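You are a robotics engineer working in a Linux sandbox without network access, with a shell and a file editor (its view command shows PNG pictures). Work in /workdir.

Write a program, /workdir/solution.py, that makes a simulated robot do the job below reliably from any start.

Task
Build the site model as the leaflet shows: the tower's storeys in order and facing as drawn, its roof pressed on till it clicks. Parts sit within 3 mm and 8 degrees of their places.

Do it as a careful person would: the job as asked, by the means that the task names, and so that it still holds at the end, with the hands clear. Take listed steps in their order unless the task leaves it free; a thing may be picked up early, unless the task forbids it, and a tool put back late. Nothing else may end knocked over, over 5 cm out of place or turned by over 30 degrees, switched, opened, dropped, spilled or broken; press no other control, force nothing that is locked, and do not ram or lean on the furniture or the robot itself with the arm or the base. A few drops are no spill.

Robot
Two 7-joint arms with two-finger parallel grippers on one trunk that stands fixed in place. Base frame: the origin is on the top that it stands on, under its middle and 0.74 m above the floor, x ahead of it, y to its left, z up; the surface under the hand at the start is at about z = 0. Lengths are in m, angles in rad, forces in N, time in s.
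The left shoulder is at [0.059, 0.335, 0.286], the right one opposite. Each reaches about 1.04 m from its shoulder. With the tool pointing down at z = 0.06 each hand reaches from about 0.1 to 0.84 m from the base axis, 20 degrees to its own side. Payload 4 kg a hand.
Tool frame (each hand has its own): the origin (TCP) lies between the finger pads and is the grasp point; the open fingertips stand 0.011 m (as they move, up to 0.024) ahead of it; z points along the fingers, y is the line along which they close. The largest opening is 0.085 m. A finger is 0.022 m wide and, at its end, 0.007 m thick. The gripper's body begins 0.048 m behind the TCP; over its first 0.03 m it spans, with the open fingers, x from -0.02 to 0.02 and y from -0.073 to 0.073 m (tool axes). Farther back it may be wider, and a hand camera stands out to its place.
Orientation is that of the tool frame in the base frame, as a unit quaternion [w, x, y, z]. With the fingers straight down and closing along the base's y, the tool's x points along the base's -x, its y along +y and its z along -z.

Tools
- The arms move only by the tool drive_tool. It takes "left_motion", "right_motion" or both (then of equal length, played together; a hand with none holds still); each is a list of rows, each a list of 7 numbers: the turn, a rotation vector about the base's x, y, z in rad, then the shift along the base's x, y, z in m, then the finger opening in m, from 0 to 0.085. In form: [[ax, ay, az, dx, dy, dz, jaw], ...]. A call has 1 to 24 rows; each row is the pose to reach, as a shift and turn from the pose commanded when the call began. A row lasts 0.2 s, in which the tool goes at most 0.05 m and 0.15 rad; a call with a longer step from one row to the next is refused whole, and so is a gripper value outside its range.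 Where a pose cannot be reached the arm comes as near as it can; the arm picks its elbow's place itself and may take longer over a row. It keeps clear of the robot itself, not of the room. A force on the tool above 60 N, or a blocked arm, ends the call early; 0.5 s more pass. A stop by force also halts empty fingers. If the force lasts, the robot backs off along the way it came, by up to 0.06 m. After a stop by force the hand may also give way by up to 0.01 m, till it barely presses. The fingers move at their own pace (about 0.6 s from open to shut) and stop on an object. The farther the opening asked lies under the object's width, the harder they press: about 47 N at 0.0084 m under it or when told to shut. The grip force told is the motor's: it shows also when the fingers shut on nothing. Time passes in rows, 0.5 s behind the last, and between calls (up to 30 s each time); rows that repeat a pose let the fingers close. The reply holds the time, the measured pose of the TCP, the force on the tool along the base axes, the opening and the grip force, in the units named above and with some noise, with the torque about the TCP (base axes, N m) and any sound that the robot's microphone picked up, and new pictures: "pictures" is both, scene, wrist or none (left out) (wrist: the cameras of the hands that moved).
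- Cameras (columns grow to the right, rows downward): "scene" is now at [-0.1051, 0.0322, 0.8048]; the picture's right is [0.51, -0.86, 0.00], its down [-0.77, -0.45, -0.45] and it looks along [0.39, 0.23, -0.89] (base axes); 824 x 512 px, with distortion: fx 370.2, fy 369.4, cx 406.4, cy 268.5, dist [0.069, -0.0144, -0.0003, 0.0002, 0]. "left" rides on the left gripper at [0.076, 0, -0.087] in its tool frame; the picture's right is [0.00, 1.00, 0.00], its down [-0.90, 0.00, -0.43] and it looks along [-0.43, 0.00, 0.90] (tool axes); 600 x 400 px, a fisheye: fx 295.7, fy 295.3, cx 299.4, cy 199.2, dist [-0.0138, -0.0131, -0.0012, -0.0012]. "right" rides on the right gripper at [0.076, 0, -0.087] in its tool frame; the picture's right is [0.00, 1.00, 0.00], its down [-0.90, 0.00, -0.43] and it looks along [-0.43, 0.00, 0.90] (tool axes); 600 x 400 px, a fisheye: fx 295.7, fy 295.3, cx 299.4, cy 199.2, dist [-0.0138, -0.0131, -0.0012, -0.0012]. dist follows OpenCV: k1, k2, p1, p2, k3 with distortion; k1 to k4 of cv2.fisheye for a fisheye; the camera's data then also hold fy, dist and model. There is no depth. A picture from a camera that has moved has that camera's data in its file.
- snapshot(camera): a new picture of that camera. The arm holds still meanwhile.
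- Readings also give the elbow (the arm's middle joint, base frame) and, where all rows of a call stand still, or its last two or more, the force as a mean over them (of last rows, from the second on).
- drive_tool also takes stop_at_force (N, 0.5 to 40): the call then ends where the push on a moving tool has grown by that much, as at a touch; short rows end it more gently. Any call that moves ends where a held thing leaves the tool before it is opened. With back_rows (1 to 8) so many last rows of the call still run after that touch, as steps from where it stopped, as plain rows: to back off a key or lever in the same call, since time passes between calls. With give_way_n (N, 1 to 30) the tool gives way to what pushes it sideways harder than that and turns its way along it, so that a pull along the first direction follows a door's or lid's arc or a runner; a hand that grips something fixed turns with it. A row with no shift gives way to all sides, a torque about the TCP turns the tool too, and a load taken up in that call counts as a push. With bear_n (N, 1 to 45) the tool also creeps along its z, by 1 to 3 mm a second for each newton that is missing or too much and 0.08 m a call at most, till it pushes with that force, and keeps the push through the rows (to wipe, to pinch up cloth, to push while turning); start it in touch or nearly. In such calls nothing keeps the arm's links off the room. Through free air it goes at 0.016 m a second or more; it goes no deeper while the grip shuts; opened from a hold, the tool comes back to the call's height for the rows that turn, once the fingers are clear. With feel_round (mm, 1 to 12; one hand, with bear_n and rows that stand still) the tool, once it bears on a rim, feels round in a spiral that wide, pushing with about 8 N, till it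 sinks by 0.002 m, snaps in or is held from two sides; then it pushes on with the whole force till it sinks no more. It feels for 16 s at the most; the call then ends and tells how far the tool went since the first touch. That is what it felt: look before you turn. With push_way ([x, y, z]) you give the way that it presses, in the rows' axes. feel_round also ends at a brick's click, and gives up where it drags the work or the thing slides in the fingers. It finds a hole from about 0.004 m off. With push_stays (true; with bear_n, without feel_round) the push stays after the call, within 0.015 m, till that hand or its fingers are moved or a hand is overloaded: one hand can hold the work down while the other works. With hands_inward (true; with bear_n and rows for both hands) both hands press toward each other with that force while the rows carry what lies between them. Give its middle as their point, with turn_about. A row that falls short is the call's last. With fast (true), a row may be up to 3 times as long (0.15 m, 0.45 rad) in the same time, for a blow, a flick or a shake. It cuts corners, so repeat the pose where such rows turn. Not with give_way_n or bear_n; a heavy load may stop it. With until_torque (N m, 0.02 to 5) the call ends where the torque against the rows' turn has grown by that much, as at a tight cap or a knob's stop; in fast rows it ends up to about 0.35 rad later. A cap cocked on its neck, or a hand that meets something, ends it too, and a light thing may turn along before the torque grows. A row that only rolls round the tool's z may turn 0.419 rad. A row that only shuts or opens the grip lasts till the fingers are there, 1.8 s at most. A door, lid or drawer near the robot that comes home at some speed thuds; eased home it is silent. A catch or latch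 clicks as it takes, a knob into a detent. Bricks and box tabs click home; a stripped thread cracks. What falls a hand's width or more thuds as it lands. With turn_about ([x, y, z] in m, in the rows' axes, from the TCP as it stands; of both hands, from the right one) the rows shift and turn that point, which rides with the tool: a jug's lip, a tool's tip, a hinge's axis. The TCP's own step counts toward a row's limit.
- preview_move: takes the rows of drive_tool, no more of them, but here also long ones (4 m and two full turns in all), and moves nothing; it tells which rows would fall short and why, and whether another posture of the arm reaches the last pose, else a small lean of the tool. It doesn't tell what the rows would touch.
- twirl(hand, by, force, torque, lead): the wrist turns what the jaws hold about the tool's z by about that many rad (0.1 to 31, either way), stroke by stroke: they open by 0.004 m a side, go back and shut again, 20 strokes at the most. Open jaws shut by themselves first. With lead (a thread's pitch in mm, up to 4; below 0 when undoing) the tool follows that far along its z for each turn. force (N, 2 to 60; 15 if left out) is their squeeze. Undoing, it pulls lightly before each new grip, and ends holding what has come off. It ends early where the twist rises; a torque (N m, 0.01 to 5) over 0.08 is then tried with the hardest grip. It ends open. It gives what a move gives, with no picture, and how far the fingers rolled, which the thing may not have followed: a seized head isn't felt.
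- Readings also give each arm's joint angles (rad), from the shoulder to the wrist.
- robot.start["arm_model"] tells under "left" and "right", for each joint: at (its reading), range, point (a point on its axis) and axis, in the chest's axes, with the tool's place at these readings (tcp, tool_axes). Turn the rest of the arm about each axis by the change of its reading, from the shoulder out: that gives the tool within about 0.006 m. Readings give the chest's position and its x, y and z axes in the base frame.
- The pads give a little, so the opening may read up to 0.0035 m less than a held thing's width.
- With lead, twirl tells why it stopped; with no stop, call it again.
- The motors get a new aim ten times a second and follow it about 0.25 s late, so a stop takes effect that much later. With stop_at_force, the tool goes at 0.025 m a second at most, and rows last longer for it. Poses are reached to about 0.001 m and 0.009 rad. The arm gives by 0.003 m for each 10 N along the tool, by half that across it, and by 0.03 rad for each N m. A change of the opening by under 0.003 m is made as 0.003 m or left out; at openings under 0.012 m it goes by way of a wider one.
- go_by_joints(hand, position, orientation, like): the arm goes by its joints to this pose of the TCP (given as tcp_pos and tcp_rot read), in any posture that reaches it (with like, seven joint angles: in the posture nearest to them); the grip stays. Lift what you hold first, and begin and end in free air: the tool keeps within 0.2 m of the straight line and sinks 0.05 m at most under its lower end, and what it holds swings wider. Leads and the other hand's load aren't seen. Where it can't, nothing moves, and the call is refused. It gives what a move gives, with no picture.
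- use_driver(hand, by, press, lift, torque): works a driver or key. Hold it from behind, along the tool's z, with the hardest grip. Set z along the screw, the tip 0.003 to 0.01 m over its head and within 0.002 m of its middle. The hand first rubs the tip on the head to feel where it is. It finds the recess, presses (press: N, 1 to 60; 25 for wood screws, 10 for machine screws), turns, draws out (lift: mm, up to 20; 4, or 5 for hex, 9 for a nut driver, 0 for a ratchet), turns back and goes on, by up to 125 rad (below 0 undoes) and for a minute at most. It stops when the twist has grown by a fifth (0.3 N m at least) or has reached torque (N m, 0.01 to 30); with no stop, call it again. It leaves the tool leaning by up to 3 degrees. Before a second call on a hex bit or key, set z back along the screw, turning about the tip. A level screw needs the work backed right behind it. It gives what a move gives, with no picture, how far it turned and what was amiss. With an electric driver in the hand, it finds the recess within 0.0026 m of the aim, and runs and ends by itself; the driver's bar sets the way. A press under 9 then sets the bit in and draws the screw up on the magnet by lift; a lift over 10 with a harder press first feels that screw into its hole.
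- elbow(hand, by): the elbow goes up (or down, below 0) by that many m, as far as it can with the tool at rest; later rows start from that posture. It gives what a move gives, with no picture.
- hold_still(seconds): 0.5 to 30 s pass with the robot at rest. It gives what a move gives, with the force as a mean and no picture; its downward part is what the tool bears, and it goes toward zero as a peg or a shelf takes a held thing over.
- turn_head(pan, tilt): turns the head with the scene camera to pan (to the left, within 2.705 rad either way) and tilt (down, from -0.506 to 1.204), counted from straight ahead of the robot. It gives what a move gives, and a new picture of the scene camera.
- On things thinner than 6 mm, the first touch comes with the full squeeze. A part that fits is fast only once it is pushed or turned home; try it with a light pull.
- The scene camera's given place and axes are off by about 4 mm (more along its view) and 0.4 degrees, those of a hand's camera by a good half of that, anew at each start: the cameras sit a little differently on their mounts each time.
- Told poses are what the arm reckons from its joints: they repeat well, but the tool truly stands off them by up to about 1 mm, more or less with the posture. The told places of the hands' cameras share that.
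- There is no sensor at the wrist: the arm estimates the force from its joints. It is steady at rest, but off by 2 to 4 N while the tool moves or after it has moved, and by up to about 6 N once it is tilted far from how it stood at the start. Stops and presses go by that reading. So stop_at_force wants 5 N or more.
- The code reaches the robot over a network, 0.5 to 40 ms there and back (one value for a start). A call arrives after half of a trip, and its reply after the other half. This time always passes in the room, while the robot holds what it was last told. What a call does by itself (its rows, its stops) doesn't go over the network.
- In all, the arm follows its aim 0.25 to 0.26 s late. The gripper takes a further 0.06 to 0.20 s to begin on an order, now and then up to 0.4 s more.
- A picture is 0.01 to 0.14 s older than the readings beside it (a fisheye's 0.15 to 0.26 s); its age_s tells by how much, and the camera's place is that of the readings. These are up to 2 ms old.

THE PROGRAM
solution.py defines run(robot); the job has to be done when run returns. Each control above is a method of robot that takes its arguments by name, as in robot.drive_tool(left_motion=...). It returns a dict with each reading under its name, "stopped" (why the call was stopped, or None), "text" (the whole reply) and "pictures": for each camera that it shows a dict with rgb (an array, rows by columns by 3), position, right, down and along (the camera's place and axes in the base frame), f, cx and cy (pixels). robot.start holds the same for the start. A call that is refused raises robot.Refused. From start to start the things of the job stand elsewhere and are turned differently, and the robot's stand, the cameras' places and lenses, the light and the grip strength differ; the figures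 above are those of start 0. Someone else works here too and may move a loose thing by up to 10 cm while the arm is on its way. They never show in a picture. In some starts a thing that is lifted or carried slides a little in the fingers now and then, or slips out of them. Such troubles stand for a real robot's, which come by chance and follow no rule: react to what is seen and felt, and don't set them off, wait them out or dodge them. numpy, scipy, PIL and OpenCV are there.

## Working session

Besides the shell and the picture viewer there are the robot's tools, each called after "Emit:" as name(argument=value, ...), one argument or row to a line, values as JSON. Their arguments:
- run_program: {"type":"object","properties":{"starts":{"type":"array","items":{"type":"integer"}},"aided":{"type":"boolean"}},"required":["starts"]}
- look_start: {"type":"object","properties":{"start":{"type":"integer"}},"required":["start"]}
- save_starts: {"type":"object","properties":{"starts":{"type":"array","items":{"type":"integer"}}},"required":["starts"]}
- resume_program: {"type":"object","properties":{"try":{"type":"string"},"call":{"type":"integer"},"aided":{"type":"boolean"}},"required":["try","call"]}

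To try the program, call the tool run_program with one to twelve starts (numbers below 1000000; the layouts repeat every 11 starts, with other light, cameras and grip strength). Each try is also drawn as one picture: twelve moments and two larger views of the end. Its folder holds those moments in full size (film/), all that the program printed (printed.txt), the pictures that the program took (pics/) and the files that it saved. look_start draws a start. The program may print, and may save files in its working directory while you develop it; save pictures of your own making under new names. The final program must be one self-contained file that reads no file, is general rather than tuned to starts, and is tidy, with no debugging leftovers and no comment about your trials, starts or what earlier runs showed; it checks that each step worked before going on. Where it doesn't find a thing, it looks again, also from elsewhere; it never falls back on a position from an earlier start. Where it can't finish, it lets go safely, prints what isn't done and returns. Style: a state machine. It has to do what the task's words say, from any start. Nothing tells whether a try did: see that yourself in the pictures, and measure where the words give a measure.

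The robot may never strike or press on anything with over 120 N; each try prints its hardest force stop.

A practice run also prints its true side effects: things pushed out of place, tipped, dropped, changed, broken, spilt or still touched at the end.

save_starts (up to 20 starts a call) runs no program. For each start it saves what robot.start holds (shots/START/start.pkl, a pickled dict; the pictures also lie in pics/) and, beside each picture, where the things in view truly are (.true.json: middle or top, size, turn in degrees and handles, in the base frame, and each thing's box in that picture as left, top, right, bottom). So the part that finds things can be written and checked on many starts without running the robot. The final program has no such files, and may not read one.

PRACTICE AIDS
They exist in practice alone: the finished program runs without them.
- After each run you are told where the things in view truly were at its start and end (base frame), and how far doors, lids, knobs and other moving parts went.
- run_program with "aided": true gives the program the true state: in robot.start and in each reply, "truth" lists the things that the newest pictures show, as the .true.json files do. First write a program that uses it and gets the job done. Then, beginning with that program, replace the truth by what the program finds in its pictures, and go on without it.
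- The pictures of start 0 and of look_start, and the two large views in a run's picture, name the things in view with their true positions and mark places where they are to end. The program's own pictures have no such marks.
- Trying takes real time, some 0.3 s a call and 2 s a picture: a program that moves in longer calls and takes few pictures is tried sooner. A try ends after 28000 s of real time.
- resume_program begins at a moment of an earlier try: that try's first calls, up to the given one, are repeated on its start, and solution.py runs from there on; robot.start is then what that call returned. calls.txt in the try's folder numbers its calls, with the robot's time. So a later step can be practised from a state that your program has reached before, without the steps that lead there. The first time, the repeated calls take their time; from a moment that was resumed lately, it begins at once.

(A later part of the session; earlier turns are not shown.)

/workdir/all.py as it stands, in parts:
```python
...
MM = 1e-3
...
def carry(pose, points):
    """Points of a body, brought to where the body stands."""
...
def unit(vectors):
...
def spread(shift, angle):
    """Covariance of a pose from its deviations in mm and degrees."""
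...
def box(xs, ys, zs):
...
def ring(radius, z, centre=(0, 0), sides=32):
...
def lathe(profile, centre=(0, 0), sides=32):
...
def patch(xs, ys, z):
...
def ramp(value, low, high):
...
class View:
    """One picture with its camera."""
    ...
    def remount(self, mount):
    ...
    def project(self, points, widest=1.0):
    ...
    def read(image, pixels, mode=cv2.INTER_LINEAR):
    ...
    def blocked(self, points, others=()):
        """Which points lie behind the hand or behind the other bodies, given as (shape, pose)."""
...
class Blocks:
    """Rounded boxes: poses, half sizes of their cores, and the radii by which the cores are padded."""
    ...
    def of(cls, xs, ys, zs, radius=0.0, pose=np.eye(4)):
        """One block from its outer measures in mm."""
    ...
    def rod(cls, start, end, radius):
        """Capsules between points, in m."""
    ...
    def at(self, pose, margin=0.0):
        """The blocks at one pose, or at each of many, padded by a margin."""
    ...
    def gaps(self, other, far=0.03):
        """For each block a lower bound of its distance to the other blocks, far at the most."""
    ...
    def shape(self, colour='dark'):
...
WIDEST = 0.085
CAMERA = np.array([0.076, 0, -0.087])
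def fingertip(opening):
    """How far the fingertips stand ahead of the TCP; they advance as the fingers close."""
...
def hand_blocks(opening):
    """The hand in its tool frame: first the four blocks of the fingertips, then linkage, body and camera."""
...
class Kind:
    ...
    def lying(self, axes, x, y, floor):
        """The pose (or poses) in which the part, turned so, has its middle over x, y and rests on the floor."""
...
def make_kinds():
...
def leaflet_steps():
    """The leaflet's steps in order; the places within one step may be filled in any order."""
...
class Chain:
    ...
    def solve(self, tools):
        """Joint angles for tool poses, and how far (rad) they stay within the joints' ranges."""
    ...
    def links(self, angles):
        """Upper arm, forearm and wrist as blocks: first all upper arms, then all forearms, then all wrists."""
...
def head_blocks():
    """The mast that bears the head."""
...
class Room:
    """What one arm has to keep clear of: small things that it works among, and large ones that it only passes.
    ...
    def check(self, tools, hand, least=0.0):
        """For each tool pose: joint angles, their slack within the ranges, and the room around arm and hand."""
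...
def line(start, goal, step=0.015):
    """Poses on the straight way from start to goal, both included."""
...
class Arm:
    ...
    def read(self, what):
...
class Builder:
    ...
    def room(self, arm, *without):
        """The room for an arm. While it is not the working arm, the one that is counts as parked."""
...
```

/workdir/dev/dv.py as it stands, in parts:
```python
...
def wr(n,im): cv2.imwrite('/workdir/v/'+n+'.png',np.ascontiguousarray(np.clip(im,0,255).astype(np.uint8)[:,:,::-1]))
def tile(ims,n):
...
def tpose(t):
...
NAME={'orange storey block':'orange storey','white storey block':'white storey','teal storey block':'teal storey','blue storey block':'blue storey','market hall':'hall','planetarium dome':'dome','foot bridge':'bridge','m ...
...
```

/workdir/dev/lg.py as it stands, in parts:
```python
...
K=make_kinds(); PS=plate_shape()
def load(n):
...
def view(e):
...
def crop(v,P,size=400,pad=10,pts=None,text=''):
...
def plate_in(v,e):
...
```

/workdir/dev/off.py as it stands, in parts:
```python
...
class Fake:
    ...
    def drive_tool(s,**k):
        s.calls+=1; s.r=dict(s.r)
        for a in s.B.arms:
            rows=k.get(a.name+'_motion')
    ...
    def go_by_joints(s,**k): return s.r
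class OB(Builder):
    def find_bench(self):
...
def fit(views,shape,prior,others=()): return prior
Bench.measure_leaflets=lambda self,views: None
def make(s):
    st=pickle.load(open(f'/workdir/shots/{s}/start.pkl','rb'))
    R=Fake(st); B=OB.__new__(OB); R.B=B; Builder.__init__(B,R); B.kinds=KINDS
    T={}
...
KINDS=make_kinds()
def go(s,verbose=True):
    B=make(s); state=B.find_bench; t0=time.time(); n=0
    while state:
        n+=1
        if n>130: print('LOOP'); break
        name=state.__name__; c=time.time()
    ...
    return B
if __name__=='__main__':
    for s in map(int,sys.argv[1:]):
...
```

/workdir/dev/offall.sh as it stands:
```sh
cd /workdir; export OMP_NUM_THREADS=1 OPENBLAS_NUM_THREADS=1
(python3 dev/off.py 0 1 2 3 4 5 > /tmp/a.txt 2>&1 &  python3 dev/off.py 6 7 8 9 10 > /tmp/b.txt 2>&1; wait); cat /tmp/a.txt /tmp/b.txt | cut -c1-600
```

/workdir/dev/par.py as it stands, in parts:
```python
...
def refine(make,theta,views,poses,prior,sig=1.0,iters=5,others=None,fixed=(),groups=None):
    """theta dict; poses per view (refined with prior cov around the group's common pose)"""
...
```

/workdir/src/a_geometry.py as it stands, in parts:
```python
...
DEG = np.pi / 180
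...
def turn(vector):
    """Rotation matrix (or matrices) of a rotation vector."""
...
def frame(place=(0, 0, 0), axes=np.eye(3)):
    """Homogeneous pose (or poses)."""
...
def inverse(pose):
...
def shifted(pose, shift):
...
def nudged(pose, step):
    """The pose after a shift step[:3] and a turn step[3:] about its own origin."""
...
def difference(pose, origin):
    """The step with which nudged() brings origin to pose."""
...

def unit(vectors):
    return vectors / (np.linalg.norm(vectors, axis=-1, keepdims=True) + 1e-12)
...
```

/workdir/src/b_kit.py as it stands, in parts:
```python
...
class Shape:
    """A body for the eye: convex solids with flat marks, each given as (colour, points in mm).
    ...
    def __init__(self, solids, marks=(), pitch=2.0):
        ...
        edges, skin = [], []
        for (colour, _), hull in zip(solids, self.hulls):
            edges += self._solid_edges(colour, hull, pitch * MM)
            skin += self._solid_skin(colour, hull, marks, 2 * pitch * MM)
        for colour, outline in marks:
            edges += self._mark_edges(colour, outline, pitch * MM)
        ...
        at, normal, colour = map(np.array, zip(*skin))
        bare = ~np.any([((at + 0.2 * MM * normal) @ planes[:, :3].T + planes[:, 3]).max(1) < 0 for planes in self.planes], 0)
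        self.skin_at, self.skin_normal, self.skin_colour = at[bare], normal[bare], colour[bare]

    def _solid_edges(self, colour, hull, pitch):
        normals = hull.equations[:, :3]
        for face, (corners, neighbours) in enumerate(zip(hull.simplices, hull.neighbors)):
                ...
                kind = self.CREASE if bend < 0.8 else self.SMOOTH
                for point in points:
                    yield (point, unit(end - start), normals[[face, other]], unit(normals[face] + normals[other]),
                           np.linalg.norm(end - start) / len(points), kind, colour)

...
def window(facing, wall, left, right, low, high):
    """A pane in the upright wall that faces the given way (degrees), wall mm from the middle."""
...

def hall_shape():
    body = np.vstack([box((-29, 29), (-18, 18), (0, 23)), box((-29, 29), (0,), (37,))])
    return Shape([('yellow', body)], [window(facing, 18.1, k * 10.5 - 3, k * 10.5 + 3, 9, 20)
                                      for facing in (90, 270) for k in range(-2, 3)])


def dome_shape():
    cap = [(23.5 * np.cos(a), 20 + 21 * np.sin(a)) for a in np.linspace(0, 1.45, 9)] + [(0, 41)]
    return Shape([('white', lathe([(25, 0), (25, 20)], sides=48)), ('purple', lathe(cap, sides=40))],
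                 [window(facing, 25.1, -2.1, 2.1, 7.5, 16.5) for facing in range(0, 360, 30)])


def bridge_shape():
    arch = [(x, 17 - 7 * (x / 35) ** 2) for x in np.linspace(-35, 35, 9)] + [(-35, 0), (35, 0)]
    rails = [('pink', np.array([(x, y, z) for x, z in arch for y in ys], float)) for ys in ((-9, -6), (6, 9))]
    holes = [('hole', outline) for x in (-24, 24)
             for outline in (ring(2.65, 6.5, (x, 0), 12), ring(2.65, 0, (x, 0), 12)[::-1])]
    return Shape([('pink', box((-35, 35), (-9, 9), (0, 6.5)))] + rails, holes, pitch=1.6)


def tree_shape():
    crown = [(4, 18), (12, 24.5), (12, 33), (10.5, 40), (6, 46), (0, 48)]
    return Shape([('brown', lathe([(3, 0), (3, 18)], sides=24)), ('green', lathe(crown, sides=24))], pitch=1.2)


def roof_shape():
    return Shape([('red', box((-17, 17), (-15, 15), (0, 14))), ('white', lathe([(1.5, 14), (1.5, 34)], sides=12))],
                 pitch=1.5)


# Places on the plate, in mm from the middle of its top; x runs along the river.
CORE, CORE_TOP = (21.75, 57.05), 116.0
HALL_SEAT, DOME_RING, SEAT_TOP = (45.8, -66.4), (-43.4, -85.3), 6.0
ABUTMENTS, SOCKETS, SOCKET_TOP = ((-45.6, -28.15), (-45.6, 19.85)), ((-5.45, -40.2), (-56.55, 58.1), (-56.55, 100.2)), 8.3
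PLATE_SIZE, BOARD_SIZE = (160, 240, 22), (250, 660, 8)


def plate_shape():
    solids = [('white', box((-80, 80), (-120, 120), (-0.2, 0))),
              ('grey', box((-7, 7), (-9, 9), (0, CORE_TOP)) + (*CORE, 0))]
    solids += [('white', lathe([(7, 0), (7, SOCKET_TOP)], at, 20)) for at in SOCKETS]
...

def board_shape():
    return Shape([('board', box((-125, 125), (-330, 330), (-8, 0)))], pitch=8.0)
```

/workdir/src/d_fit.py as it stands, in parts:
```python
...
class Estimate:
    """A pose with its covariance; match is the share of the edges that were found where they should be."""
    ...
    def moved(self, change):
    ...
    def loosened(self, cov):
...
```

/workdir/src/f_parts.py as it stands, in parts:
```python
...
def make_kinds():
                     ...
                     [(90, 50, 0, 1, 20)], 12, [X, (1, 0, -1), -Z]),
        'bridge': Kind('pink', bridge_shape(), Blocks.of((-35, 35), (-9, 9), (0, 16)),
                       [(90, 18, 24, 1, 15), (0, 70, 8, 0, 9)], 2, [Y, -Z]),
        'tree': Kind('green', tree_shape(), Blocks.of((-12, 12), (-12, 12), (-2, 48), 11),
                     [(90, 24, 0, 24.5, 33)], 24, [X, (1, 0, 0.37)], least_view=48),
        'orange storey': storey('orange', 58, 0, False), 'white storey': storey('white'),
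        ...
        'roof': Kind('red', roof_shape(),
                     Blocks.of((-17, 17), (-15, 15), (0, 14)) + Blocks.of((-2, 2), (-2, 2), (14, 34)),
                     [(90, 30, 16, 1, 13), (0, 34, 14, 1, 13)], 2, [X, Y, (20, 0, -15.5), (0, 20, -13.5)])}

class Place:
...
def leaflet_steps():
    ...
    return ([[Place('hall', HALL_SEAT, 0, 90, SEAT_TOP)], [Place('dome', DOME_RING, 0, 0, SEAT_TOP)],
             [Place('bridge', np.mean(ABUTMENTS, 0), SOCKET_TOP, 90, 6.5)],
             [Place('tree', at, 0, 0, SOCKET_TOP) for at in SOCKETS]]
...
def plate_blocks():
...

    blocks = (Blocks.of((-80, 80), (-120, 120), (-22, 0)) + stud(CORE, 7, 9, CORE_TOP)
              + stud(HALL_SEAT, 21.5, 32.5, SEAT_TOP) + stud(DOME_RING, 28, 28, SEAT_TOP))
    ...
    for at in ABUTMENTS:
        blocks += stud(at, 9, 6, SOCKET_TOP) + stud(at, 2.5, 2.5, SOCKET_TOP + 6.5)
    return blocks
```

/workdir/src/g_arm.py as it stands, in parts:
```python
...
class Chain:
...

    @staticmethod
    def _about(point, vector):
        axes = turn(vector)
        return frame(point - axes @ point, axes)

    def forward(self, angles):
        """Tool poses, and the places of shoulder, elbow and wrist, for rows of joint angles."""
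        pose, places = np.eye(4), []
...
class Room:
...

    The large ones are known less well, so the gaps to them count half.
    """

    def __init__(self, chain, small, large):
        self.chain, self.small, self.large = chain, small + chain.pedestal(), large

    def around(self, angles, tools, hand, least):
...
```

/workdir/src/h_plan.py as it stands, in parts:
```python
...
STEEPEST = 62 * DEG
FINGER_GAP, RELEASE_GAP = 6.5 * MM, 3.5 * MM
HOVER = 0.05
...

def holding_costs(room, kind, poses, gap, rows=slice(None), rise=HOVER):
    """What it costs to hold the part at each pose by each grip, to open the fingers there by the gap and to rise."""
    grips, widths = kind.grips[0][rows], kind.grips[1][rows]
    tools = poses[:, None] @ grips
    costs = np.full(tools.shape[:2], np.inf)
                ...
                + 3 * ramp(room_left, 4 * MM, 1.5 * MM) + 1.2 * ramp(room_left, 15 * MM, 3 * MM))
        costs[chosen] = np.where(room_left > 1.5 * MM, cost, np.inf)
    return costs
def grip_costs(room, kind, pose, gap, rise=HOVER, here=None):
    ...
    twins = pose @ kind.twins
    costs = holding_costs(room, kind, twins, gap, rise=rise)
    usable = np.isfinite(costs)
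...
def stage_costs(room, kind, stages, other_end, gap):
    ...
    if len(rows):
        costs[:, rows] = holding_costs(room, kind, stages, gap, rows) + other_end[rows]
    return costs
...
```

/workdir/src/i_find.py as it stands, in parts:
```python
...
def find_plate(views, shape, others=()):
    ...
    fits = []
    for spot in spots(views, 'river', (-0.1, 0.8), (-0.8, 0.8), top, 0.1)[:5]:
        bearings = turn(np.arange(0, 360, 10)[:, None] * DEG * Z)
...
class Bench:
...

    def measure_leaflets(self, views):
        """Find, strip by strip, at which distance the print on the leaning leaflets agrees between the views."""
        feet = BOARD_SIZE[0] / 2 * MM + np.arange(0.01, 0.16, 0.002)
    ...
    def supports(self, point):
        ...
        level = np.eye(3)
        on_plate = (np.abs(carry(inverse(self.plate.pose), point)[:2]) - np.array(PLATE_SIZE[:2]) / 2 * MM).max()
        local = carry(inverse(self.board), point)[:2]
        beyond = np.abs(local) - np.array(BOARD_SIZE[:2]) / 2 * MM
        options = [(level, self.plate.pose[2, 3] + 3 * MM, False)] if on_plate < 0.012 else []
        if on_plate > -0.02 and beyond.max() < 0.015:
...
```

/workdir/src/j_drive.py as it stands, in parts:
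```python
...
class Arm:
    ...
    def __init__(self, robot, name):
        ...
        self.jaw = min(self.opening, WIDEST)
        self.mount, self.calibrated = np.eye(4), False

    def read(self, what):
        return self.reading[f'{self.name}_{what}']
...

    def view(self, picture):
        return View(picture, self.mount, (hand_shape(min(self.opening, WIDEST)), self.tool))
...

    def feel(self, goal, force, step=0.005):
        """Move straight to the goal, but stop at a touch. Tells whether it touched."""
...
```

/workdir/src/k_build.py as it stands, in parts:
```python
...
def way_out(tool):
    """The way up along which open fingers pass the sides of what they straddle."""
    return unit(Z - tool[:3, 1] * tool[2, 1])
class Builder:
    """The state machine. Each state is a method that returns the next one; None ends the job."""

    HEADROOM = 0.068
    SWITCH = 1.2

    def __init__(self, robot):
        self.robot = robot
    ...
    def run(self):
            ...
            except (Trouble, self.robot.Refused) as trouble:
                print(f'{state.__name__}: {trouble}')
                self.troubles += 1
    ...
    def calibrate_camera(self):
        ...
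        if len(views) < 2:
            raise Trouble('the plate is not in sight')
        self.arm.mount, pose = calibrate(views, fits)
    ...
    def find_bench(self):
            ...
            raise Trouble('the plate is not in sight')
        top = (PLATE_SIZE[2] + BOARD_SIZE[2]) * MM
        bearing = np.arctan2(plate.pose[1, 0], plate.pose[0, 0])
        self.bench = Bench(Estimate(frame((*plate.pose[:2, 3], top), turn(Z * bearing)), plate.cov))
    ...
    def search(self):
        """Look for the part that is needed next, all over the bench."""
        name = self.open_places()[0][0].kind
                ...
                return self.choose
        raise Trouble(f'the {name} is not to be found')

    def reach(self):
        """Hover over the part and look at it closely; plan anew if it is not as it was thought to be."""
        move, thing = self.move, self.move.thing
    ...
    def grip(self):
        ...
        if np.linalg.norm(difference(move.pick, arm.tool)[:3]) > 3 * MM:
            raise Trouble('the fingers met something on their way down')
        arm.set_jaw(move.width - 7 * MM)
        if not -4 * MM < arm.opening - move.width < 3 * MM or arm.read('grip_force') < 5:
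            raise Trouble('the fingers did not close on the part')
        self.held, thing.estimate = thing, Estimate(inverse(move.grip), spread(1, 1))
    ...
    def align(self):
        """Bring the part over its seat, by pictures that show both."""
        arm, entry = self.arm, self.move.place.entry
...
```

View /workdir/v/a.png

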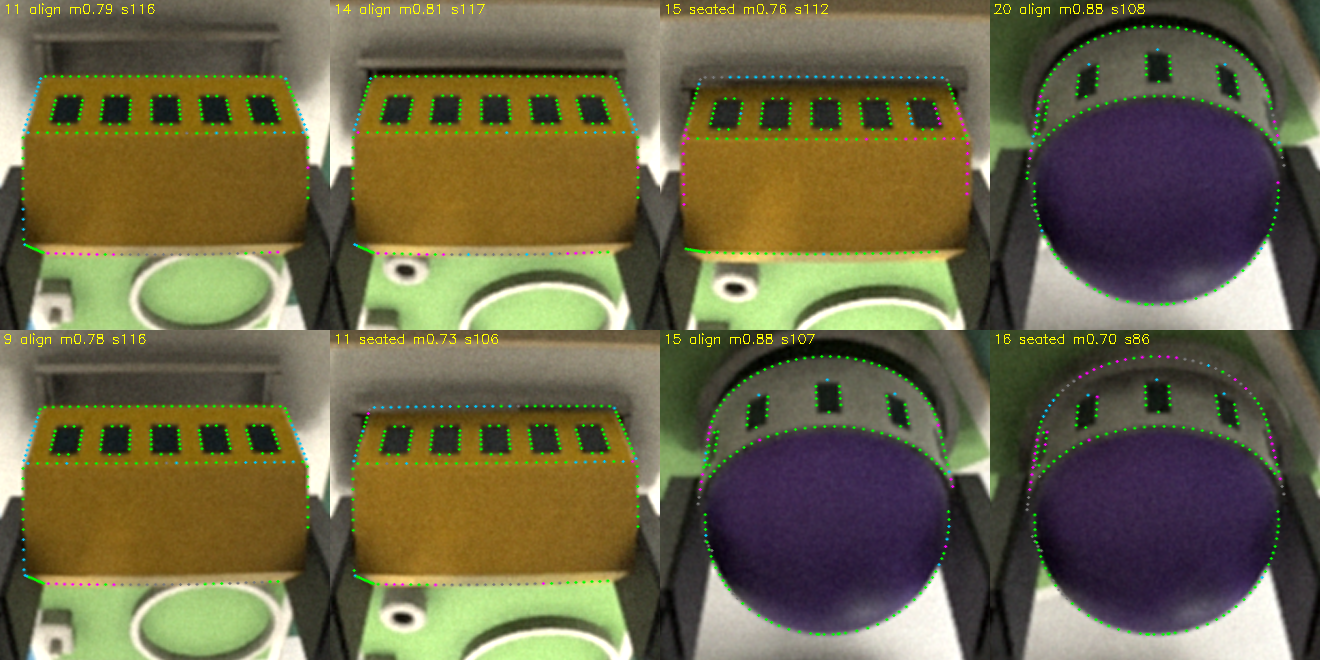

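```bash
cd /workdir
python3 - <<'EOF'
s=open('src/b_kit.py').read()
def rep(a,b):
    global s
    assert a in s,a
    s=s.replace(a,b)
rep("""        for (colour, _), hull in zip(solids, self.hulls):
            edges += self._solid_edges(colour, hull, pitch * MM)
""","""        for (colour, _), hull in zip(solids, self.hulls):
            alike = [planes for (other, _), planes in zip(solids, self.planes) if other == colour]
            edges += self._solid_edges(colour, hull, alike, pitch * MM)
""")
rep("""        bare = ~np.any([((at + 0.2 * MM * normal) @ planes[:, :3].T + planes[:, 3]).max(1) < 0 for planes in self.planes], 0)
""","""        bare = ~self._within(self.planes, at + 0.2 * MM * normal)
""")
rep("""    def _solid_edges(self, colour, hull, pitch):
""","""    @staticmethod
    def _within(solids, points):
        return np.any([(points @ planes[:, :3].T + planes[:, 3]).max(1) < 0 for planes in solids], 0)

    def _solid_edges(self, colour, hull, alike, pitch):
        \"\"\"Points on the solid's edges, save where it lies flush against a solid of the same colour.\"\"\"
""")
rep("""                for point in points:
                    yield (point, unit(end - start), normals[[face, other]], unit(normals[face] + normals[other]),
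""","""                beside = 0.3 * MM * (normals[face] - normals[other])
                flush = (self._within(alike, points + beside) | self._within(alike, points - beside)) & (abs(bend) < 0.1)
                for point in points[~flush]:
                    yield (point, unit(end - start), normals[[face, other]], unit(normals[face] + normals[other]),
""")
i=s.index('def hall_shape'); j=s.index('def board_shape')
s=s[:i]+'''def hall_shape():
    body = np.vstack([box((-29, 29), (-18, 18), (0, 23.1)), box((-29, 29), (0,), (36.6,))])
    return Shape([('yellow', body)], [window(facing, 18.1, k * 10.5 - 3, k * 10.5 + 3, 8.4, 19.7)
                                      for facing in (90, 270) for k in range(-2, 3)])


def dome_shape():
    cap = [(23.5, 19.4), (22.8, 24), (21.4, 28), (18.8, 32), (14.6, 36), (8.1, 39.3), (1.5, 41)]
    return Shape([('white', lathe([(25, 0), (25, 19.4)], sides=48)), ('purple', lathe(cap, sides=40))],
                 [window(facing, 25.1, -2.1, 2.1, 7.6, 16.3) for facing in range(0, 360, 30)])


def bridge_shape():
    arch = [(0, 17), (12, 16.5), (22, 15.1), (30, 13), (35, 9.3), (35, 0)]
    rails = [np.vstack([box((-x, x), ys, (z,)) for x, z in arch]) for ys in ((-9, -6.5), (6.5, 9))]
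    holes = [('hole', outline) for x in (-24.1, 24.1)
             for outline in (ring(2.8, 7, (x, 0), 12), ring(2.8, 0, (x, 0), 12)[::-1])]
    return Shape([('pink', solid) for solid in (box((-35, 35), (-6.5, 6.5), (0, 7)), *rails)], holes, pitch=1.6)


def tree_shape():
    crown = [(4, 18), (12, 23.6), (11.9, 35.2), (7.8, 43.9), (1.8, 47.9)]
    return Shape([('brown', lathe([(3, 0), (3, 18)], sides=24)), ('green', lathe(crown, sides=24))], pitch=1.2)


def roof_shape():
    return Shape([('red', box((-17, 17), (-15, 15), (0, 15))), ('white', lathe([(1.8, 15), (1, 34)], sides=12))],
                 pitch=1.5)


# Places on the plate, in mm from the middle of its top; x runs along the river.
CORE, CORE_TOP = (22.0, 57.25), 116.3
HALL_SEAT, DOME_RING, SEAT_TOP = (45.9, -66.5), (-43.4, -85.4), 6.0
ABUTMENTS, ABUTMENT_TOP, PEG_TOP = ((-45.5, -28.1), (-45.5, 20.15)), 8.9, 15.7
SOCKETS, SOCKET_TOP = ((-5.15, -40.3), (-56.6, 58.35), (-56.6, 100.6)), 8.3
PLATE_SIZE, BOARD_SIZE = (160, 240, 21.3), (250, 660, 8)


def plate_shape():
    solids = [('white', box((-80, 80), (-120, 120), (-0.2, 0))),
              ('grey', box((-7.05, 7.05), (-9.05, 9.05), (0, CORE_TOP)) + (*CORE, 0))]
    solids += [('white', lathe([(7.1, 0), (7.1, SOCKET_TOP)], at, 20)) for at in SOCKETS]
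    solids += [('white', box((-9, 9), (-6, 6), (0, ABUTMENT_TOP)) + (*at, 0)) for at in ABUTMENTS]
    marks = [('river', patch((-80, 80), (-14, 6), 0)), ('dark', patch((-27.2, -16), (9.4, 120), 0)),
             ('lime', patch((-75, 9.6), (-115, -21.45), 0)), ('lime', patch((-75, -34.9), (33.4, 115), 0))]
    marks += [('dark', ring(3.33, SOCKET_TOP, at, 12)) for at in SOCKETS]
    return Shape(solids, marks, pitch=3.0)


'''+s[j:]
open('src/b_kit.py','w').write(s)

s=open('src/f_parts.py').read()
rep("Blocks.of((-35, 35), (-9, 9), (0, 16))","Blocks.of((-35, 35), (-9, 9), (0, 17))")
rep("[(90, 24, 0, 24.5, 33)]","[(90, 24, 0, 24, 35)]")
rep("Blocks.of((-17, 17), (-15, 15), (0, 14)) + Blocks.of((-2, 2), (-2, 2), (14, 34))","Blocks.of((-17, 17), (-15, 15), (0, 15)) + Blocks.of((-2, 2), (-2, 2), (15, 34))")
rep("[(90, 30, 16, 1, 13), (0, 34, 14, 1, 13)], 2, [X, Y, (20, 0, -15.5), (0, 20, -13.5)]","[(90, 30, 16, 1, 14), (0, 34, 14, 1, 14)], 2, [X, Y, (19, 0, -16), (0, 19, -14)]")
rep("np.mean(ABUTMENTS, 0), SOCKET_TOP, 90, 6.5)","np.mean(ABUTMENTS, 0), ABUTMENT_TOP, 90, PEG_TOP - ABUTMENT_TOP)")
rep("stud(at, 9, 6, SOCKET_TOP) + stud(at, 2.5, 2.5, SOCKET_TOP + 6.5)","stud(at, 9, 6, ABUTMENT_TOP) + stud(at, 2.5, 2.5, PEG_TOP)")
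rep("Blocks.of((-80, 80), (-120, 120), (-22, 0))","Blocks.of((-80, 80), (-120, 120), (-PLATE_SIZE[2], 0))")
open('src/f_parts.py','w').write(s)

s=open('src/g_arm.py').read()
rep("""    def __init__(self, chain, small, large):
        self.chain, self.small, self.large = chain, small + chain.pedestal(), large
""","""    def __init__(self, chain, small, large, shunned):
        self.chain, self.small, self.large, self.shunned = chain, small + chain.pedestal(), large, shunned
""")
rep("""    The large ones are known less well, so the gaps to them count half.
""","""    The large ones are known less well, so the gaps to them count half. Shunned are tool poses that gave trouble.
""")
open('src/g_arm.py','w').write(s)

s=open('src/h_plan.py').read()
rep('''def holding_costs(room, kind, poses, gap, rows=slice(None), rise=HOVER):
    """What it costs to hold the part at each pose by each grip, to open the fingers there by the gap and to rise."""
    grips, widths = kind.grips[0][rows], kind.grips[1][rows]
''','''def holding_costs(room, poses, grips, widths, gap, rise=HOVER):
    """What it costs to hold a part at each pose by each grip, to open the fingers there by the gap and to rise."""
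''')
rep('''        costs[chosen] = np.where''','''        for pose in room.shunned:
            cost += 4 * ((np.linalg.norm((low - pose)[:, :3, :3], axis=(1, 2)) < 0.5)
                         & (np.linalg.norm((low - pose)[:, :3, 3], axis=1) < 0.03))
        costs[chosen] = np.where''')
rep("holding_costs(room, kind, twins, gap, rise=rise)","holding_costs(room, twins, *kind.grips[:2], gap, rise)")
rep("holding_costs(room, kind, stages, gap, rows)","holding_costs(room, stages, kind.grips[0][rows], kind.grips[1][rows], gap)")
open('src/h_plan.py','w').write(s)
EOF
cat > /tmp/t.py <<'EOF'
exec(open('/workdir/dev/lg.py').read())
L=load(12); ims=[]
for i,e in enumerate(L):
    if e['state'].startswith('core'):
        v=view(e); p=plate_in(v,e).pose
        P=carry(p,(box((-8,8),(-10,10),(110,118))+(*CORE,0))*MM)
        ims.append(crop(v,P,400,1,None,'%d %s'%(i,e['state'])))
print({n:len(k.shape.edge_at) for n,k in K.items()})
wr('a',tile(ims,3))
EOF
python3 /tmp/t.py
```

```text
{'hall': 413, 'dome': 1808, 'bridge': 424, 'tree': 1416, 'orange storey': 668, 'white storey': 642, 'teal storey': 642, 'blue storey': 642, 'roof': 392}
```

View /workdir/v/a.png

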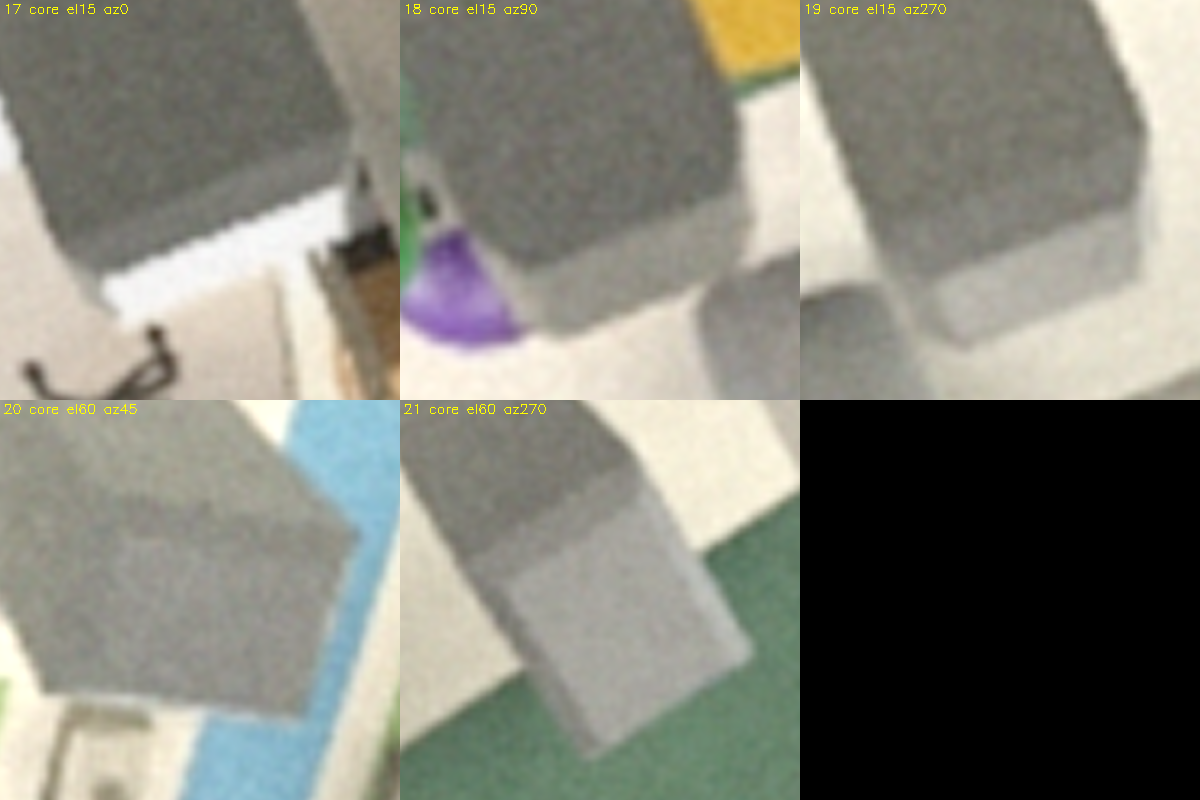

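```bash
cd /workdir; cat > /tmp/t.py <<'EOF'
exec(open('/workdir/dev/par.py').read())
L=load(12); m,p=pickle.load(open('/tmp/m12.pkl','rb'))
def mk(cx,cy,ct,cs,ch):
    solids = [('white', box((-80, 80), (-120, 120), (-0.2, 0))), ('grey', np.vstack([box((-7, 7), (-9, 9), (0, cs)),box((ch-7, 7-ch), (ch-9, 9-ch), (ct,))]) + (cx,cy, 0))]
    solids += [('white', lathe([(7.1, 0), (7.1, SOCKET_TOP)], at, 20)) for at in SOCKETS]
    marks = [('river', patch((-80, 80), (-14, 6), 0)), ('dark', patch((-27.2, -16), (9.4, 120), 0)),
             ('lime', patch((-75, 9.6), (-115, -21.45), 0)), ('lime', patch((-75, -34.9), (33.4, 115), 0))]
    return Shape(solids, marks, pitch=1.5)
V=[view(L[i]) for i in list(range(0,3))+list(range(8,22))]
for v in V: v.remount(m)
refine(mk,dict(cx=22,cy=57.25,ct=117,cs=114,ch=1.5),V,[p]*len(V),spread(0.7,0.15))
EOF
python3 /tmp/t.py
```

```text
match 0.89 bleed 0.09 cx=22.05(0.03) cy=57.28(0.04) ct=117.46(0.09) cs=114.51(0.15) ch=1.70(0.06)
```

```bash
cd /workdir; python3 - <<'EOF'
s=open('src/b_kit.py').read()
def rep(a,b):
    global s
    assert a in s,a
    s=s.replace(a,b)
rep("CORE, CORE_TOP = (22.0, 57.25), 116.3","CORE, CORE_TOP = (22.0, 57.25), 117.3")
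rep("""    solids = [('white', box((-80, 80), (-120, 120), (-0.2, 0))),
              ('grey', box((-7.05, 7.05), (-9.05, 9.05), (0, CORE_TOP)) + (*CORE, 0))]
""","""    core = np.vstack([box((-7, 7), (-9, 9), (0, CORE_TOP - 3)), box((-5.4, 5.4), (-7.4, 7.4), (CORE_TOP,))])
    solids = [('white', box((-80, 80), (-120, 120), (-0.2, 0))), ('grey', core + (*CORE, 0))]
""")
open('src/b_kit.py','w').write(s)
EOF
git mv 2>/dev/null; mv src/k_build.py /tmp/k_build_old.py
cat > src/k_site.py <<'EOF'


# ------------------------------------------------------------------ what is known

class Thing:
    """One part. Its estimate is told in the tool frame while an arm holds it; place is set once it is built in."""

    def __init__(self, kind, estimate):
        self.kind, self.estimate = kind, estimate
        self.holder = self.place = None
        self.regrips = 0


class Site:
    """The bench and the parts on it, as far as the pictures have shown them."""

    def __init__(self, chains):
        self.kinds, self.steps, self.plate_shape = make_kinds(), leaflet_steps(), plate_shape()
        self.posts = [(chain.pedestal()[:1].shape(), np.eye(4)) for chain in chains]
        self.bench, self.things = None, []

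    def pose_of(self, thing):
        if thing.place:
            return self.bench.plate.pose @ thing.place.pose
        return thing.holder.tool @ thing.estimate.pose if thing.holder else thing.estimate.pose

    def middle_of(self, thing):
        return carry(self.pose_of(thing), thing.kind.shape.middle)

    def bodies(self, without=None):
        """All that may hide something else from a camera."""
        plate = [] if without is self.bench else [(self.plate_shape, self.bench.plate.pose)]
        return plate + [(thing.kind.shape, self.pose_of(thing)) for thing in self.things if thing is not without]

    def open_places(self):
        """The places that are still empty, step by step."""
        filled = [thing.place for thing in self.things]
        return list(filter(None, ([place for place in step if place not in filled] for step in self.steps)))

    def loose(self, name=None):
        return [thing for thing in self.things
                if not thing.place and not thing.holder and (name is None or thing.kind is self.kinds[name])]

    def lacking(self, name):
        """Of how many parts of a kind the whereabouts are not known."""
        wanted = sum(place.kind == name for step in self.steps for place in step)
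        return wanted - sum(thing.kind is self.kinds[name] for thing in self.things)

    def sight_plate(self, view, doubt=spread((2, 2, 0.8), (0.2, 0.2, 1))):
        """The plate as this view shows it, or None. It is loose, so it is sought anew if it has moved."""
        others, known = self.bodies(self.bench), self.bench.plate
        estimate = fit([view], self.plate_shape, Estimate(known.pose, doubt), others)
        if estimate.match < 0.55:
            found = find_plate([view], self.plate_shape, others)
            if found:
                again = fit([view], self.plate_shape, Estimate(levelled(found.pose, known.pose[2, 3]), doubt), others)
                estimate = max(estimate, again, key=lambda each: each.support)
        if estimate.match < 0.45 or estimate.support < 25:
            return None
        self.bench.plate = Estimate(levelled(estimate.pose, known.pose[2, 3]), known.cov)
        return estimate

    def nearest(self, views, point, count=3):
        """The few views that show a point best."""
        around = point + box((-0.015, 0.015), (-0.015, 0.015), (0,))
        worth = [(view.read(view.free(), view.project(around)) * ~view.blocked(around, self.posts)).mean() ** 2
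                 / np.linalg.norm(view.eye - point) for view in views]
        return [views[k] for k in np.argsort(worth)[::-1][:count] if worth[k] >= 0.4 * max(worth)]

    def hunt(self, views):
        """Look in the views for all parts whose whereabouts are not known; the white ones last."""
        for name in sorted(self.kinds, key=lambda name: self.kinds[name].colour == 'white'):
            if self.lacking(name):
                fits = sorted(self._candidates(name, views), key=lambda estimate: -estimate.match - estimate.colour)
                self.things += [Thing(self.kinds[name], estimate) for estimate in fits[:self.lacking(name)]]

    def _candidates(self, name, views):
        """Fits of a kind at the patches of its colour; a white part gives itself away by terrace or windows."""
        kind, bench = self.kinds[name], self.bench
        x, y, z = bench.board[:3, 3]
        white, fits = kind.colour == 'white', []
        taken = [self.middle_of(thing) for thing in self.things if white or thing.kind is kind]
        for colour, size in ([('lime', 0.02), ('dark', 0.03)] if white else [(kind.colour, 0.03)]):
            tried = 0
            for spot in spots(views, colour, (x - 0.48, x + 0.3), (y - 0.56, y + 0.56), z + 0.015, size):
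                if tried >= 8 or sum(estimate.match > 0.66 for estimate in fits) >= self.lacking(name):
                    break
                if (not bench.open_ground(spot) or (colour == 'lime' and bench.off_plate(spot) < 5 * MM)
                        or any(np.linalg.norm((spot - middle)[:2]) < (0.032 if white else 0.022) for middle in taken)):
                    continue
                tried += 1
                estimate = find_part(self.nearest(views, spot), kind, spot, bench, self.bodies())
                if estimate:
                    middle = carry(estimate.pose, kind.shape.middle)
                    if all(np.linalg.norm(middle - other) > 0.02 for other in taken):
                        fits.append(estimate)
                        taken.append(middle)
        return fits

    def sight(self, thing, view, guesses=()):
        """Bring a loose thing's pose up to date from a view, or forget the thing. Tells whether it was there."""
        kind, known = thing.kind, thing.estimate
        estimate = find_part([view], kind, self.middle_of(thing), self.bench, self.bodies(thing),
                             [known.loosened(spread(1, 2)), *guesses])
        if estimate is None:
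            self.things.remove(thing)
            return False
        twins = estimate.pose @ kind.twins
        estimate.pose = twins[np.argmin(np.linalg.norm((twins - known.pose)[:, :3, :3], axis=(1, 2)))]
        thing.estimate = estimate
        return True

    def shows(self, view, thing):
        """Whether a view has a good look at the spot where a thing is thought to be."""
        points = carry(self.pose_of(thing), thing.kind.shape.skin_at[::8])
        visible = view.read(view.free(), view.project(points)) * ~view.blocked(points, self.bodies(thing) + self.posts)
        return visible.mean() > 0.8 and np.linalg.norm(view.eye - self.middle_of(thing)) < 0.3

    def review(self, view, without=None):
        """Check the loose things that a view shows well, and look for those that are gone."""
        for thing in self.loose():
            if thing is not without and self.shows(view, thing):
                still = fit([view], thing.kind.shape, Estimate(thing.estimate.pose, spread(2, 2)), self.bodies(thing))
                if still.match < 0.45:
                    self.sight(thing, view)
        self.hunt([view])

    def sight_held(self, thing, view):
        """The held thing as a view shows it. It counts as having slid in the fingers only if that fits much better."""
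        tool, shape = thing.holder.tool, thing.kind.shape
        gripped = thing.estimate.moved(tool)
        estimate = fit([view], shape, gripped.loosened(spread((0, 0, 0.8), 0)))
        if estimate.match < 0.8:
            pad = Z * (fingertip(thing.holder.opening) - 10 * MM)
            cov = Estimate(np.eye(4), spread((2.5, 1, 2.5), (1, 5, 1))).moved(tool).cov
            swings = [tool @ frame(pad, turn(Y * angle * DEG)) @ frame(-pad) @ thing.estimate.pose
                      for angle in (0, -10, 10, -22, 22)]
            slid = max((fit([view], shape, Estimate(shifted(pose, -Z * drop * MM), cov))
                        for pose in swings for drop in (0, 4, 9)), key=lambda each: each.match * each.support)
            if slid.match > estimate.match + 0.12 and slid.support > estimate.support:
                estimate = slid
                thing.estimate = slid.loosened(spread(0.3, 0.3)).moved(inverse(tool))
        return estimate

    def in_place(self, thing, view):
        """Whether a view shows a built-in thing sitting at its place."""
        goal = (self.sight_plate(view) or self.bench.plate).pose @ thing.place.pose
        estimate = fit([view], thing.kind.shape, Estimate(goal, spread(1.2, 1.5)), self.bodies(thing))
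        off = difference(estimate.pose, goal)
        return (estimate.match > 0.5 and estimate.support > 8
                and np.linalg.norm(off[:3]) < 2.5 * MM and np.linalg.norm(off[3:]) < 5 * DEG)

    def unbuild(self, thing, view):
        """A thing is not at its place after all: it is caught on the way there, or lies somewhere else."""
        pose, entry = self.pose_of(thing), thing.place.entry
        thing.estimate, thing.place = Estimate(pose, spread(2, 4)), None
        self.sight(thing, view, [Estimate(shifted(pose, Z * height), spread(2, 3))
                                 for height in np.arange(4 * MM, entry + 4 * MM, 4 * MM)])
        self.hunt([view])
EOF
cat > src/l_crew.py <<'EOF'


# ------------------------------------------------------------------ both arms

class Move:
    """One carry of a thing: by which arm and grip, from which twin of its pose, and where to.

    The goal is told in the plate's frame if there is a place, else in the base frame.
    """

    def __init__(self, thing, arm, index, twin, place, goal, cost):
        self.thing, self.kind, self.arm, self.cost = thing, thing.kind, arm, cost
        self.grip, self.width = thing.kind.grips[0][index], thing.kind.grips[1][index]
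        self.twin, self.place, self.goal = twin, place, goal

    @property
    def pick(self):
        return self.thing.estimate.pose @ self.twin @ self.grip


class Crew:
    """The two arms, of which one works while the other is parked: their ways, their views and their grips."""

    HEADROOM = 0.068
    SWITCH = 1.2

    def __init__(self, robot):
        self.arms = [Arm(robot, name) for name in ('left', 'right')]
        self.site = Site([arm.chain for arm in self.arms])
        self.arm = None

    def other(self, arm):
        return self.arms[arm is self.arms[0]]

    def room(self, arm, *without):
        """The room for an arm. While it is not the working arm, the one that is counts as parked."""
        site, other = self.site, self.other(arm)
        tool, angles = other.tool, other.angles[None]
        if other is self.arm:
            tool = self.parking(other)
            angles = other.chain.solve(tool[None])[0]
        small = site.bench.small_blocks() if site.bench else Blocks.of((-2000, 2000), (-2000, 2000), (-100, 0))
        for thing in site.things:
            if thing not in without and not thing.holder:
                small += thing.kind.blocks.at(site.pose_of(thing))
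        large = (head_blocks() + other.chain.pedestal() + other.chain.links(angles).at(np.eye(4), 0.015)
                 + Blocks.of((-100, 100), (-80, 80), (-310, 25), 50, tool))
        return Room(arm.chain, small, large + site.bench.large_blocks() if site.bench else large, arm.shunned)

    def route(self, arm, goal, jaw):
        """A clear way for the hand, with what it holds, while its fingers go to a new opening; or None."""
        hand = hand_blocks(min(arm.opening, WIDEST))
        if arm.held:
            hand += arm.held.kind.blocks.at(arm.held.estimate.pose)
        elif abs(jaw - arm.opening) > 5 * MM:
            hand += hand_blocks(jaw)[:12]
        return self.room(arm).route(arm.angles, arm.tool, goal, hand, self.HEADROOM if self.site.bench else 0.2)

    def travel(self, arm, goal, jaw=None):
        """Take the hand to a pose in free air. Tells whether there was a way."""
        legs = self.route(arm, goal, jaw or arm.jaw)
        if legs:
            arm.jaw = jaw or arm.jaw
            arm.follow(legs, 0.03 if arm.held else 0.045)
        return bool(legs)

    def parking(self, arm):
        """A pose high up and to the arm's own side, as far as the walls allow."""
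        foot = arm.chain.foot
        middle = self.site.bench.board[1, 3] if self.site.bench else -foot[1]
        aside = np.clip(1.7 * foot[1], middle - 0.62, middle + 0.62) - foot[1]
        bearing = np.arcsin(aside / 0.3)
        return frame(foot + (0.3 * np.cos(bearing), aside, 0.45), turn(Z * bearing) @ turn(X * np.pi))

    def park(self, arm):
        goal = self.parking(arm)
        if np.linalg.norm(difference(goal, arm.tool)[:3]) > 0.02 and not self.travel(arm, goal):
            raise Trouble(f'the {arm.name} arm has no clear way to park')

    def use(self, arm):
        """Make this arm the working one, with its camera calibrated. Gives the views that this took."""
        if arm is not self.arm:
            self.park(self.other(arm))
            self.arm = arm
        return [] if arm.calibrated else self.calibrate_camera()

    def look_at(self, point, distance, bearing=None):
        """A view of a point from above, in a list; it is empty if the hand cannot get there.

        bearing, counted from the arm's own direction, is the side of the hand on which the camera should be.
        """
        arm, room = self.arm, self.room(self.arm)
        yaw, pitch, roll = box(np.arange(-180, 180, 15), np.arange(-45, 31, 15), (-20, 0, 20)).T * DEG
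        axes = turn(yaw[:, None] * Z) @ turn(pitch[:, None] * Y) @ turn((roll + np.pi)[:, None] * X)
        sight = axes @ unit(np.array([-0.3, 0, 0.95]))
        tools = frame(point - distance * sight - axes @ CAMERA, axes)
        angles, slack, room_left = room.check(tools, hand_blocks(WIDEST), 0.014)
        cost = (3 * np.arccos(-sight[:, 2]) ** 2 + ramp(slack, 0.3, 0) + np.abs(roll)
                + 0.25 * np.abs(angles - arm.chain.solve(arm.tool[None])[0]).max(1))
        if bearing is not None:
            cost += 2 * (1 - np.cos(yaw - bearing - np.arctan2(*(point - arm.chain.foot)[1::-1])))
        cost[(room_left < 0.014) | (tools[:, 2, 3] < self.HEADROOM + 0.025)] = np.inf
        for k in np.argsort(cost)[:4]:
            if np.isfinite(cost[k]) and self.travel(arm, tools[k], WIDEST):
                return [arm.look()]
        return []

    def calibrate_camera(self):
        """Look at the plate from three sides to learn how the working arm's camera sits on its mount."""
        arm, site = self.arm, self.site
        views, fits = [], []
        side = np.sign(np.cross(site.bench.plate.pose[:3, 3] - arm.chain.foot, arm.tool[:3, 0])[2]) or 1
        for bearing, distance in ((1.7, 0.3), (0, 0.27), (-1.7, 0.3), (-0.8, 0.34), (0.8, 0.34)):
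            for view in self.look_at(site.bench.plate.pose[:3, 3], distance, side * bearing) if len(views) < 3 else []:
                if site.sight_plate(view, spread(5, 2)):
                    views.append(view)
                    fits.append(site.sight_plate(view, spread(5, 2)))
        if len(views) < 2 or not all(fits):
            raise Trouble('the plate is not in sight')
        arm.mount, pose = calibrate(views, fits)
        arm.calibrated = True
        site.bench.plate = Estimate(levelled(pose, pose[2, 3]), spread(0.5, 0.1))
        for view in views:
            view.remount(arm.mount)
        return views

    def plan(self, things, places):
        """The best move toward filling the hardest of the places, by way of a regrip if need be."""
        kind, plate = things[0].kind, self.site.bench.plate.pose
        picks, puts, moves = {}, {place: {} for place in places}, {place: [] for place in places}
        for arm in (self.arm, self.other(self.arm)):
            here = arm.chain.solve(arm.tool[None])[0]
            for thing in things:
                cost, twins = grip_costs(self.room(arm, thing), kind, thing.estimate.pose, FINGER_GAP, here=here)
                picks[arm, thing] = cost + self.SWITCH * (arm is not self.arm), twins
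            room = self.room(arm, *things)
            for place in places:
                cost, goals = grip_costs(room, kind, plate @ place.pose, RELEASE_GAP, max(HOVER, place.entry + 0.02))
                puts[place][arm] = cost + view_costs(kind) + kind.grips[2]
                for thing in things:
                    pick, twins = picks[arm, thing]
                    total = pick + puts[place][arm]
                    k = np.argmin(total)
                    moves[place].append(Move(thing, arm, k, twins[k], place, place.pose @ goals[k], total[k]))
            best = max((min(moves[place], key=lambda move: move.cost) for place in places), key=lambda move: move.cost)
            if best.cost < 3.5:
                break
        if best.cost > 6:
            regrips = [move for thing in things for move in self.regrips(thing, picks, puts[best.place])]
            best = min([best] + regrips, key=lambda move: move.cost)
        if not np.isfinite(best.cost):
            raise Trouble(f'there is no way to take the {places[0].kind}')
        return best

    def regrips(self, thing, picks, puts):
        """For each arm the best move that sets a thing down on a free spot, from where it can be taken better."""
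        kind, upward = thing.kind, thing.estimate.pose[2, 2]
        stages = self.stages(thing, lying=upward < 0.7)
        onward = np.where(stages[:, 2, 2] > 0.99, 30.0, 40.0 if upward < -0.3 else np.inf)
        for arm, put in puts.items():
            costs = stage_costs(self.room(arm, thing), kind, stages, put, FINGER_GAP)
            onward = np.minimum(onward, costs.min(1) + self.SWITCH * (arm is not self.arm))
        for arm in puts:
            pick, twins = picks[arm, thing]
            total = stage_costs(self.room(arm, thing), kind, stages, pick + kind.grips[2], RELEASE_GAP) + onward[:, None]
            stage, k = np.unravel_index(np.argmin(total), total.shape)
            yield Move(thing, arm, k, twins[k], None, stages[stage], total[stage, k] + 1.5 + thing.regrips)

    def stages(self, thing, lying):
        """Poses of a thing on a free, level spot that lies well for both arms: upright, and also lying if asked."""
        bench, kind = self.site.bench, thing.kind
        points = carry(bench.board, box(np.arange(-185, 126, 10), np.arange(-400, 401, 10), (0,)) * MM)
        beyond = bench.off_board(points).max(1)
        points[beyond > 0, 2] = bench.table
        points = points[np.abs(beyond) > 0.75 * kind.shape.radius + 5 * MM]
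        room, probes = self.room(self.arm, thing), Blocks.rod(points + 0.02 * Z, points + 0.02 * Z, 0)
        free = np.minimum(probes.gaps(room.small[2:], 0.11), probes.gaps(room.large, 0.2) - 0.06)
        reach = np.linalg.norm(points[:, None, :2] - [arm.chain.foot[:2] for arm in self.arms], axis=2)
        spot = points[np.argmax(free - 0.3 * np.abs(reach.min(1) - 0.36) - 0.5 * np.maximum(reach.max(1) - 0.68, 0))]
        bearings = turn(np.arange(0, 360, 15)[:, None] * DEG * Z)
        return np.concatenate([kind.lying(bearings @ rest, *spot) for rest in kind.rests
                               if rest[2, 2] > 0.99 or (lying and abs(rest[2, 2]) < 0.1)])
EOF
cat > src/m_build.py <<'EOF'


# ------------------------------------------------------------------ the job

def way_out(tool):
    """The way up along which open fingers pass the sides of what they straddle."""
    return unit(Z - tool[:3, 1] * tool[2, 1])


class Builder:
    """The state machine. Each state is a method that returns the next one; None ends the job.

    find_bench > survey > choose > reach > grip > carry_over > align > insert > (press) > release > verify > choose
    and at last inspect > finish. search looks for a lost part, set_down ends a carry that only serves a regrip,
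    recover and put_aside follow any trouble, and give_up ends the job when one part has taken too many attempts.
    """

    MOST_ATTEMPTS = 16

    def __init__(self, robot):
        self.robot, self.crew = robot, Crew(robot)
        self.site = self.crew.site
        self.move = self.aim = self.seat = None
        self.attempts = self.blocks = self.most_built = 0
        self.clicked = False

    @property
    def arm(self):
        return self.crew.arm

    def run(self):
        state = self.find_bench
        while state:
            try:
                state = state()
            except (Trouble, self.robot.Refused) as trouble:
                print(f'{state.__name__}: {trouble}')
                if self.aim is not None and not isinstance(trouble, Slipped):
                    self.arm.shunned.append(self.aim)
                self.attempts, self.aim = self.attempts + 1, None
                state = self.finish if state == self.give_up else self.recover
            if self.attempts > self.MOST_ATTEMPTS and state in (self.recover, self.choose):
                state = self.give_up

    def travel(self, goal, jaw=None):
        if not self.crew.travel(self.arm, goal, jaw):
            raise Trouble(f'the {self.arm.name} arm has no clear way')

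    def target(self, held, plate=None):
        """The tool pose that takes the part, which lies at held in the tool frame, to its goal."""
        move = self.move
        goal = (plate or self.site.bench.plate).pose @ move.goal if move.place else move.goal
        return goal @ inverse(held)

    def height(self):
        """How far the held part is above its seat."""
        return self.arm.tool[2, 3] - self.seat[2, 3]

    def sits(self, thing, views):
        """Whether a built-in thing is seen at its place, in these views or else from two other sides."""
        for bearing in (1.0, -1.0, None):
            if any(self.site.in_place(thing, view) for view in views):
                return True
            if bearing:
                views = self.crew.look_at(self.site.middle_of(thing), 0.24, bearing) or views
        self.site.unbuild(thing, views[0])
        print(f'the {thing.kind.colour} part is not at its place')
        return False

    def note(self, what, value):
        pass

    # -- states

    def find_bench(self):
        """Find the plate in the pictures of the start, or else from the arms' parking poses."""
        crew, pictures = self.crew, self.robot.start['pictures']
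        views = [View(pictures['scene'])] + [arm.view(pictures[arm.name]) for arm in crew.arms]
        for arm in (*crew.arms, None):
            plate = best_of(list(filter(None, [find_plate([view], self.site.plate_shape) for view in views])))
            if plate:
                self.site.bench = Bench(Estimate(levelled(plate.pose, PLATE_TOP), plate.cov))
                return self.survey
            if arm:
                crew.park(arm)
                views = [arm.look(), View(self.robot.snapshot(camera='scene')['pictures']['scene'])]
        raise Trouble('the plate is not in sight')

    def survey(self):
        """Look over the bench with the nearer arm: board, leaflets and parts."""
        crew, site, bench = self.crew, self.site, self.site.bench
        views = crew.use(min(crew.arms, key=lambda arm: np.linalg.norm(bench.board[:3, 3] - arm.chain.foot)))
        bench.board = Bench(bench.plate).board
        side = np.sign((carry(self.arm.tool, 0.2 * X) - bench.board[:3, 3])[1]) or 1
        for x, y in ((-0.2, 0.22), (0.03, 0.28), (0.06, 0), (0.03, -0.28), (-0.2, -0.22)):
            views += crew.look_at(carry(bench.board, (x, side * y, 0)), 0.33)
        bench.measure(views, site.bodies())
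        site.hunt(views)
        return self.choose

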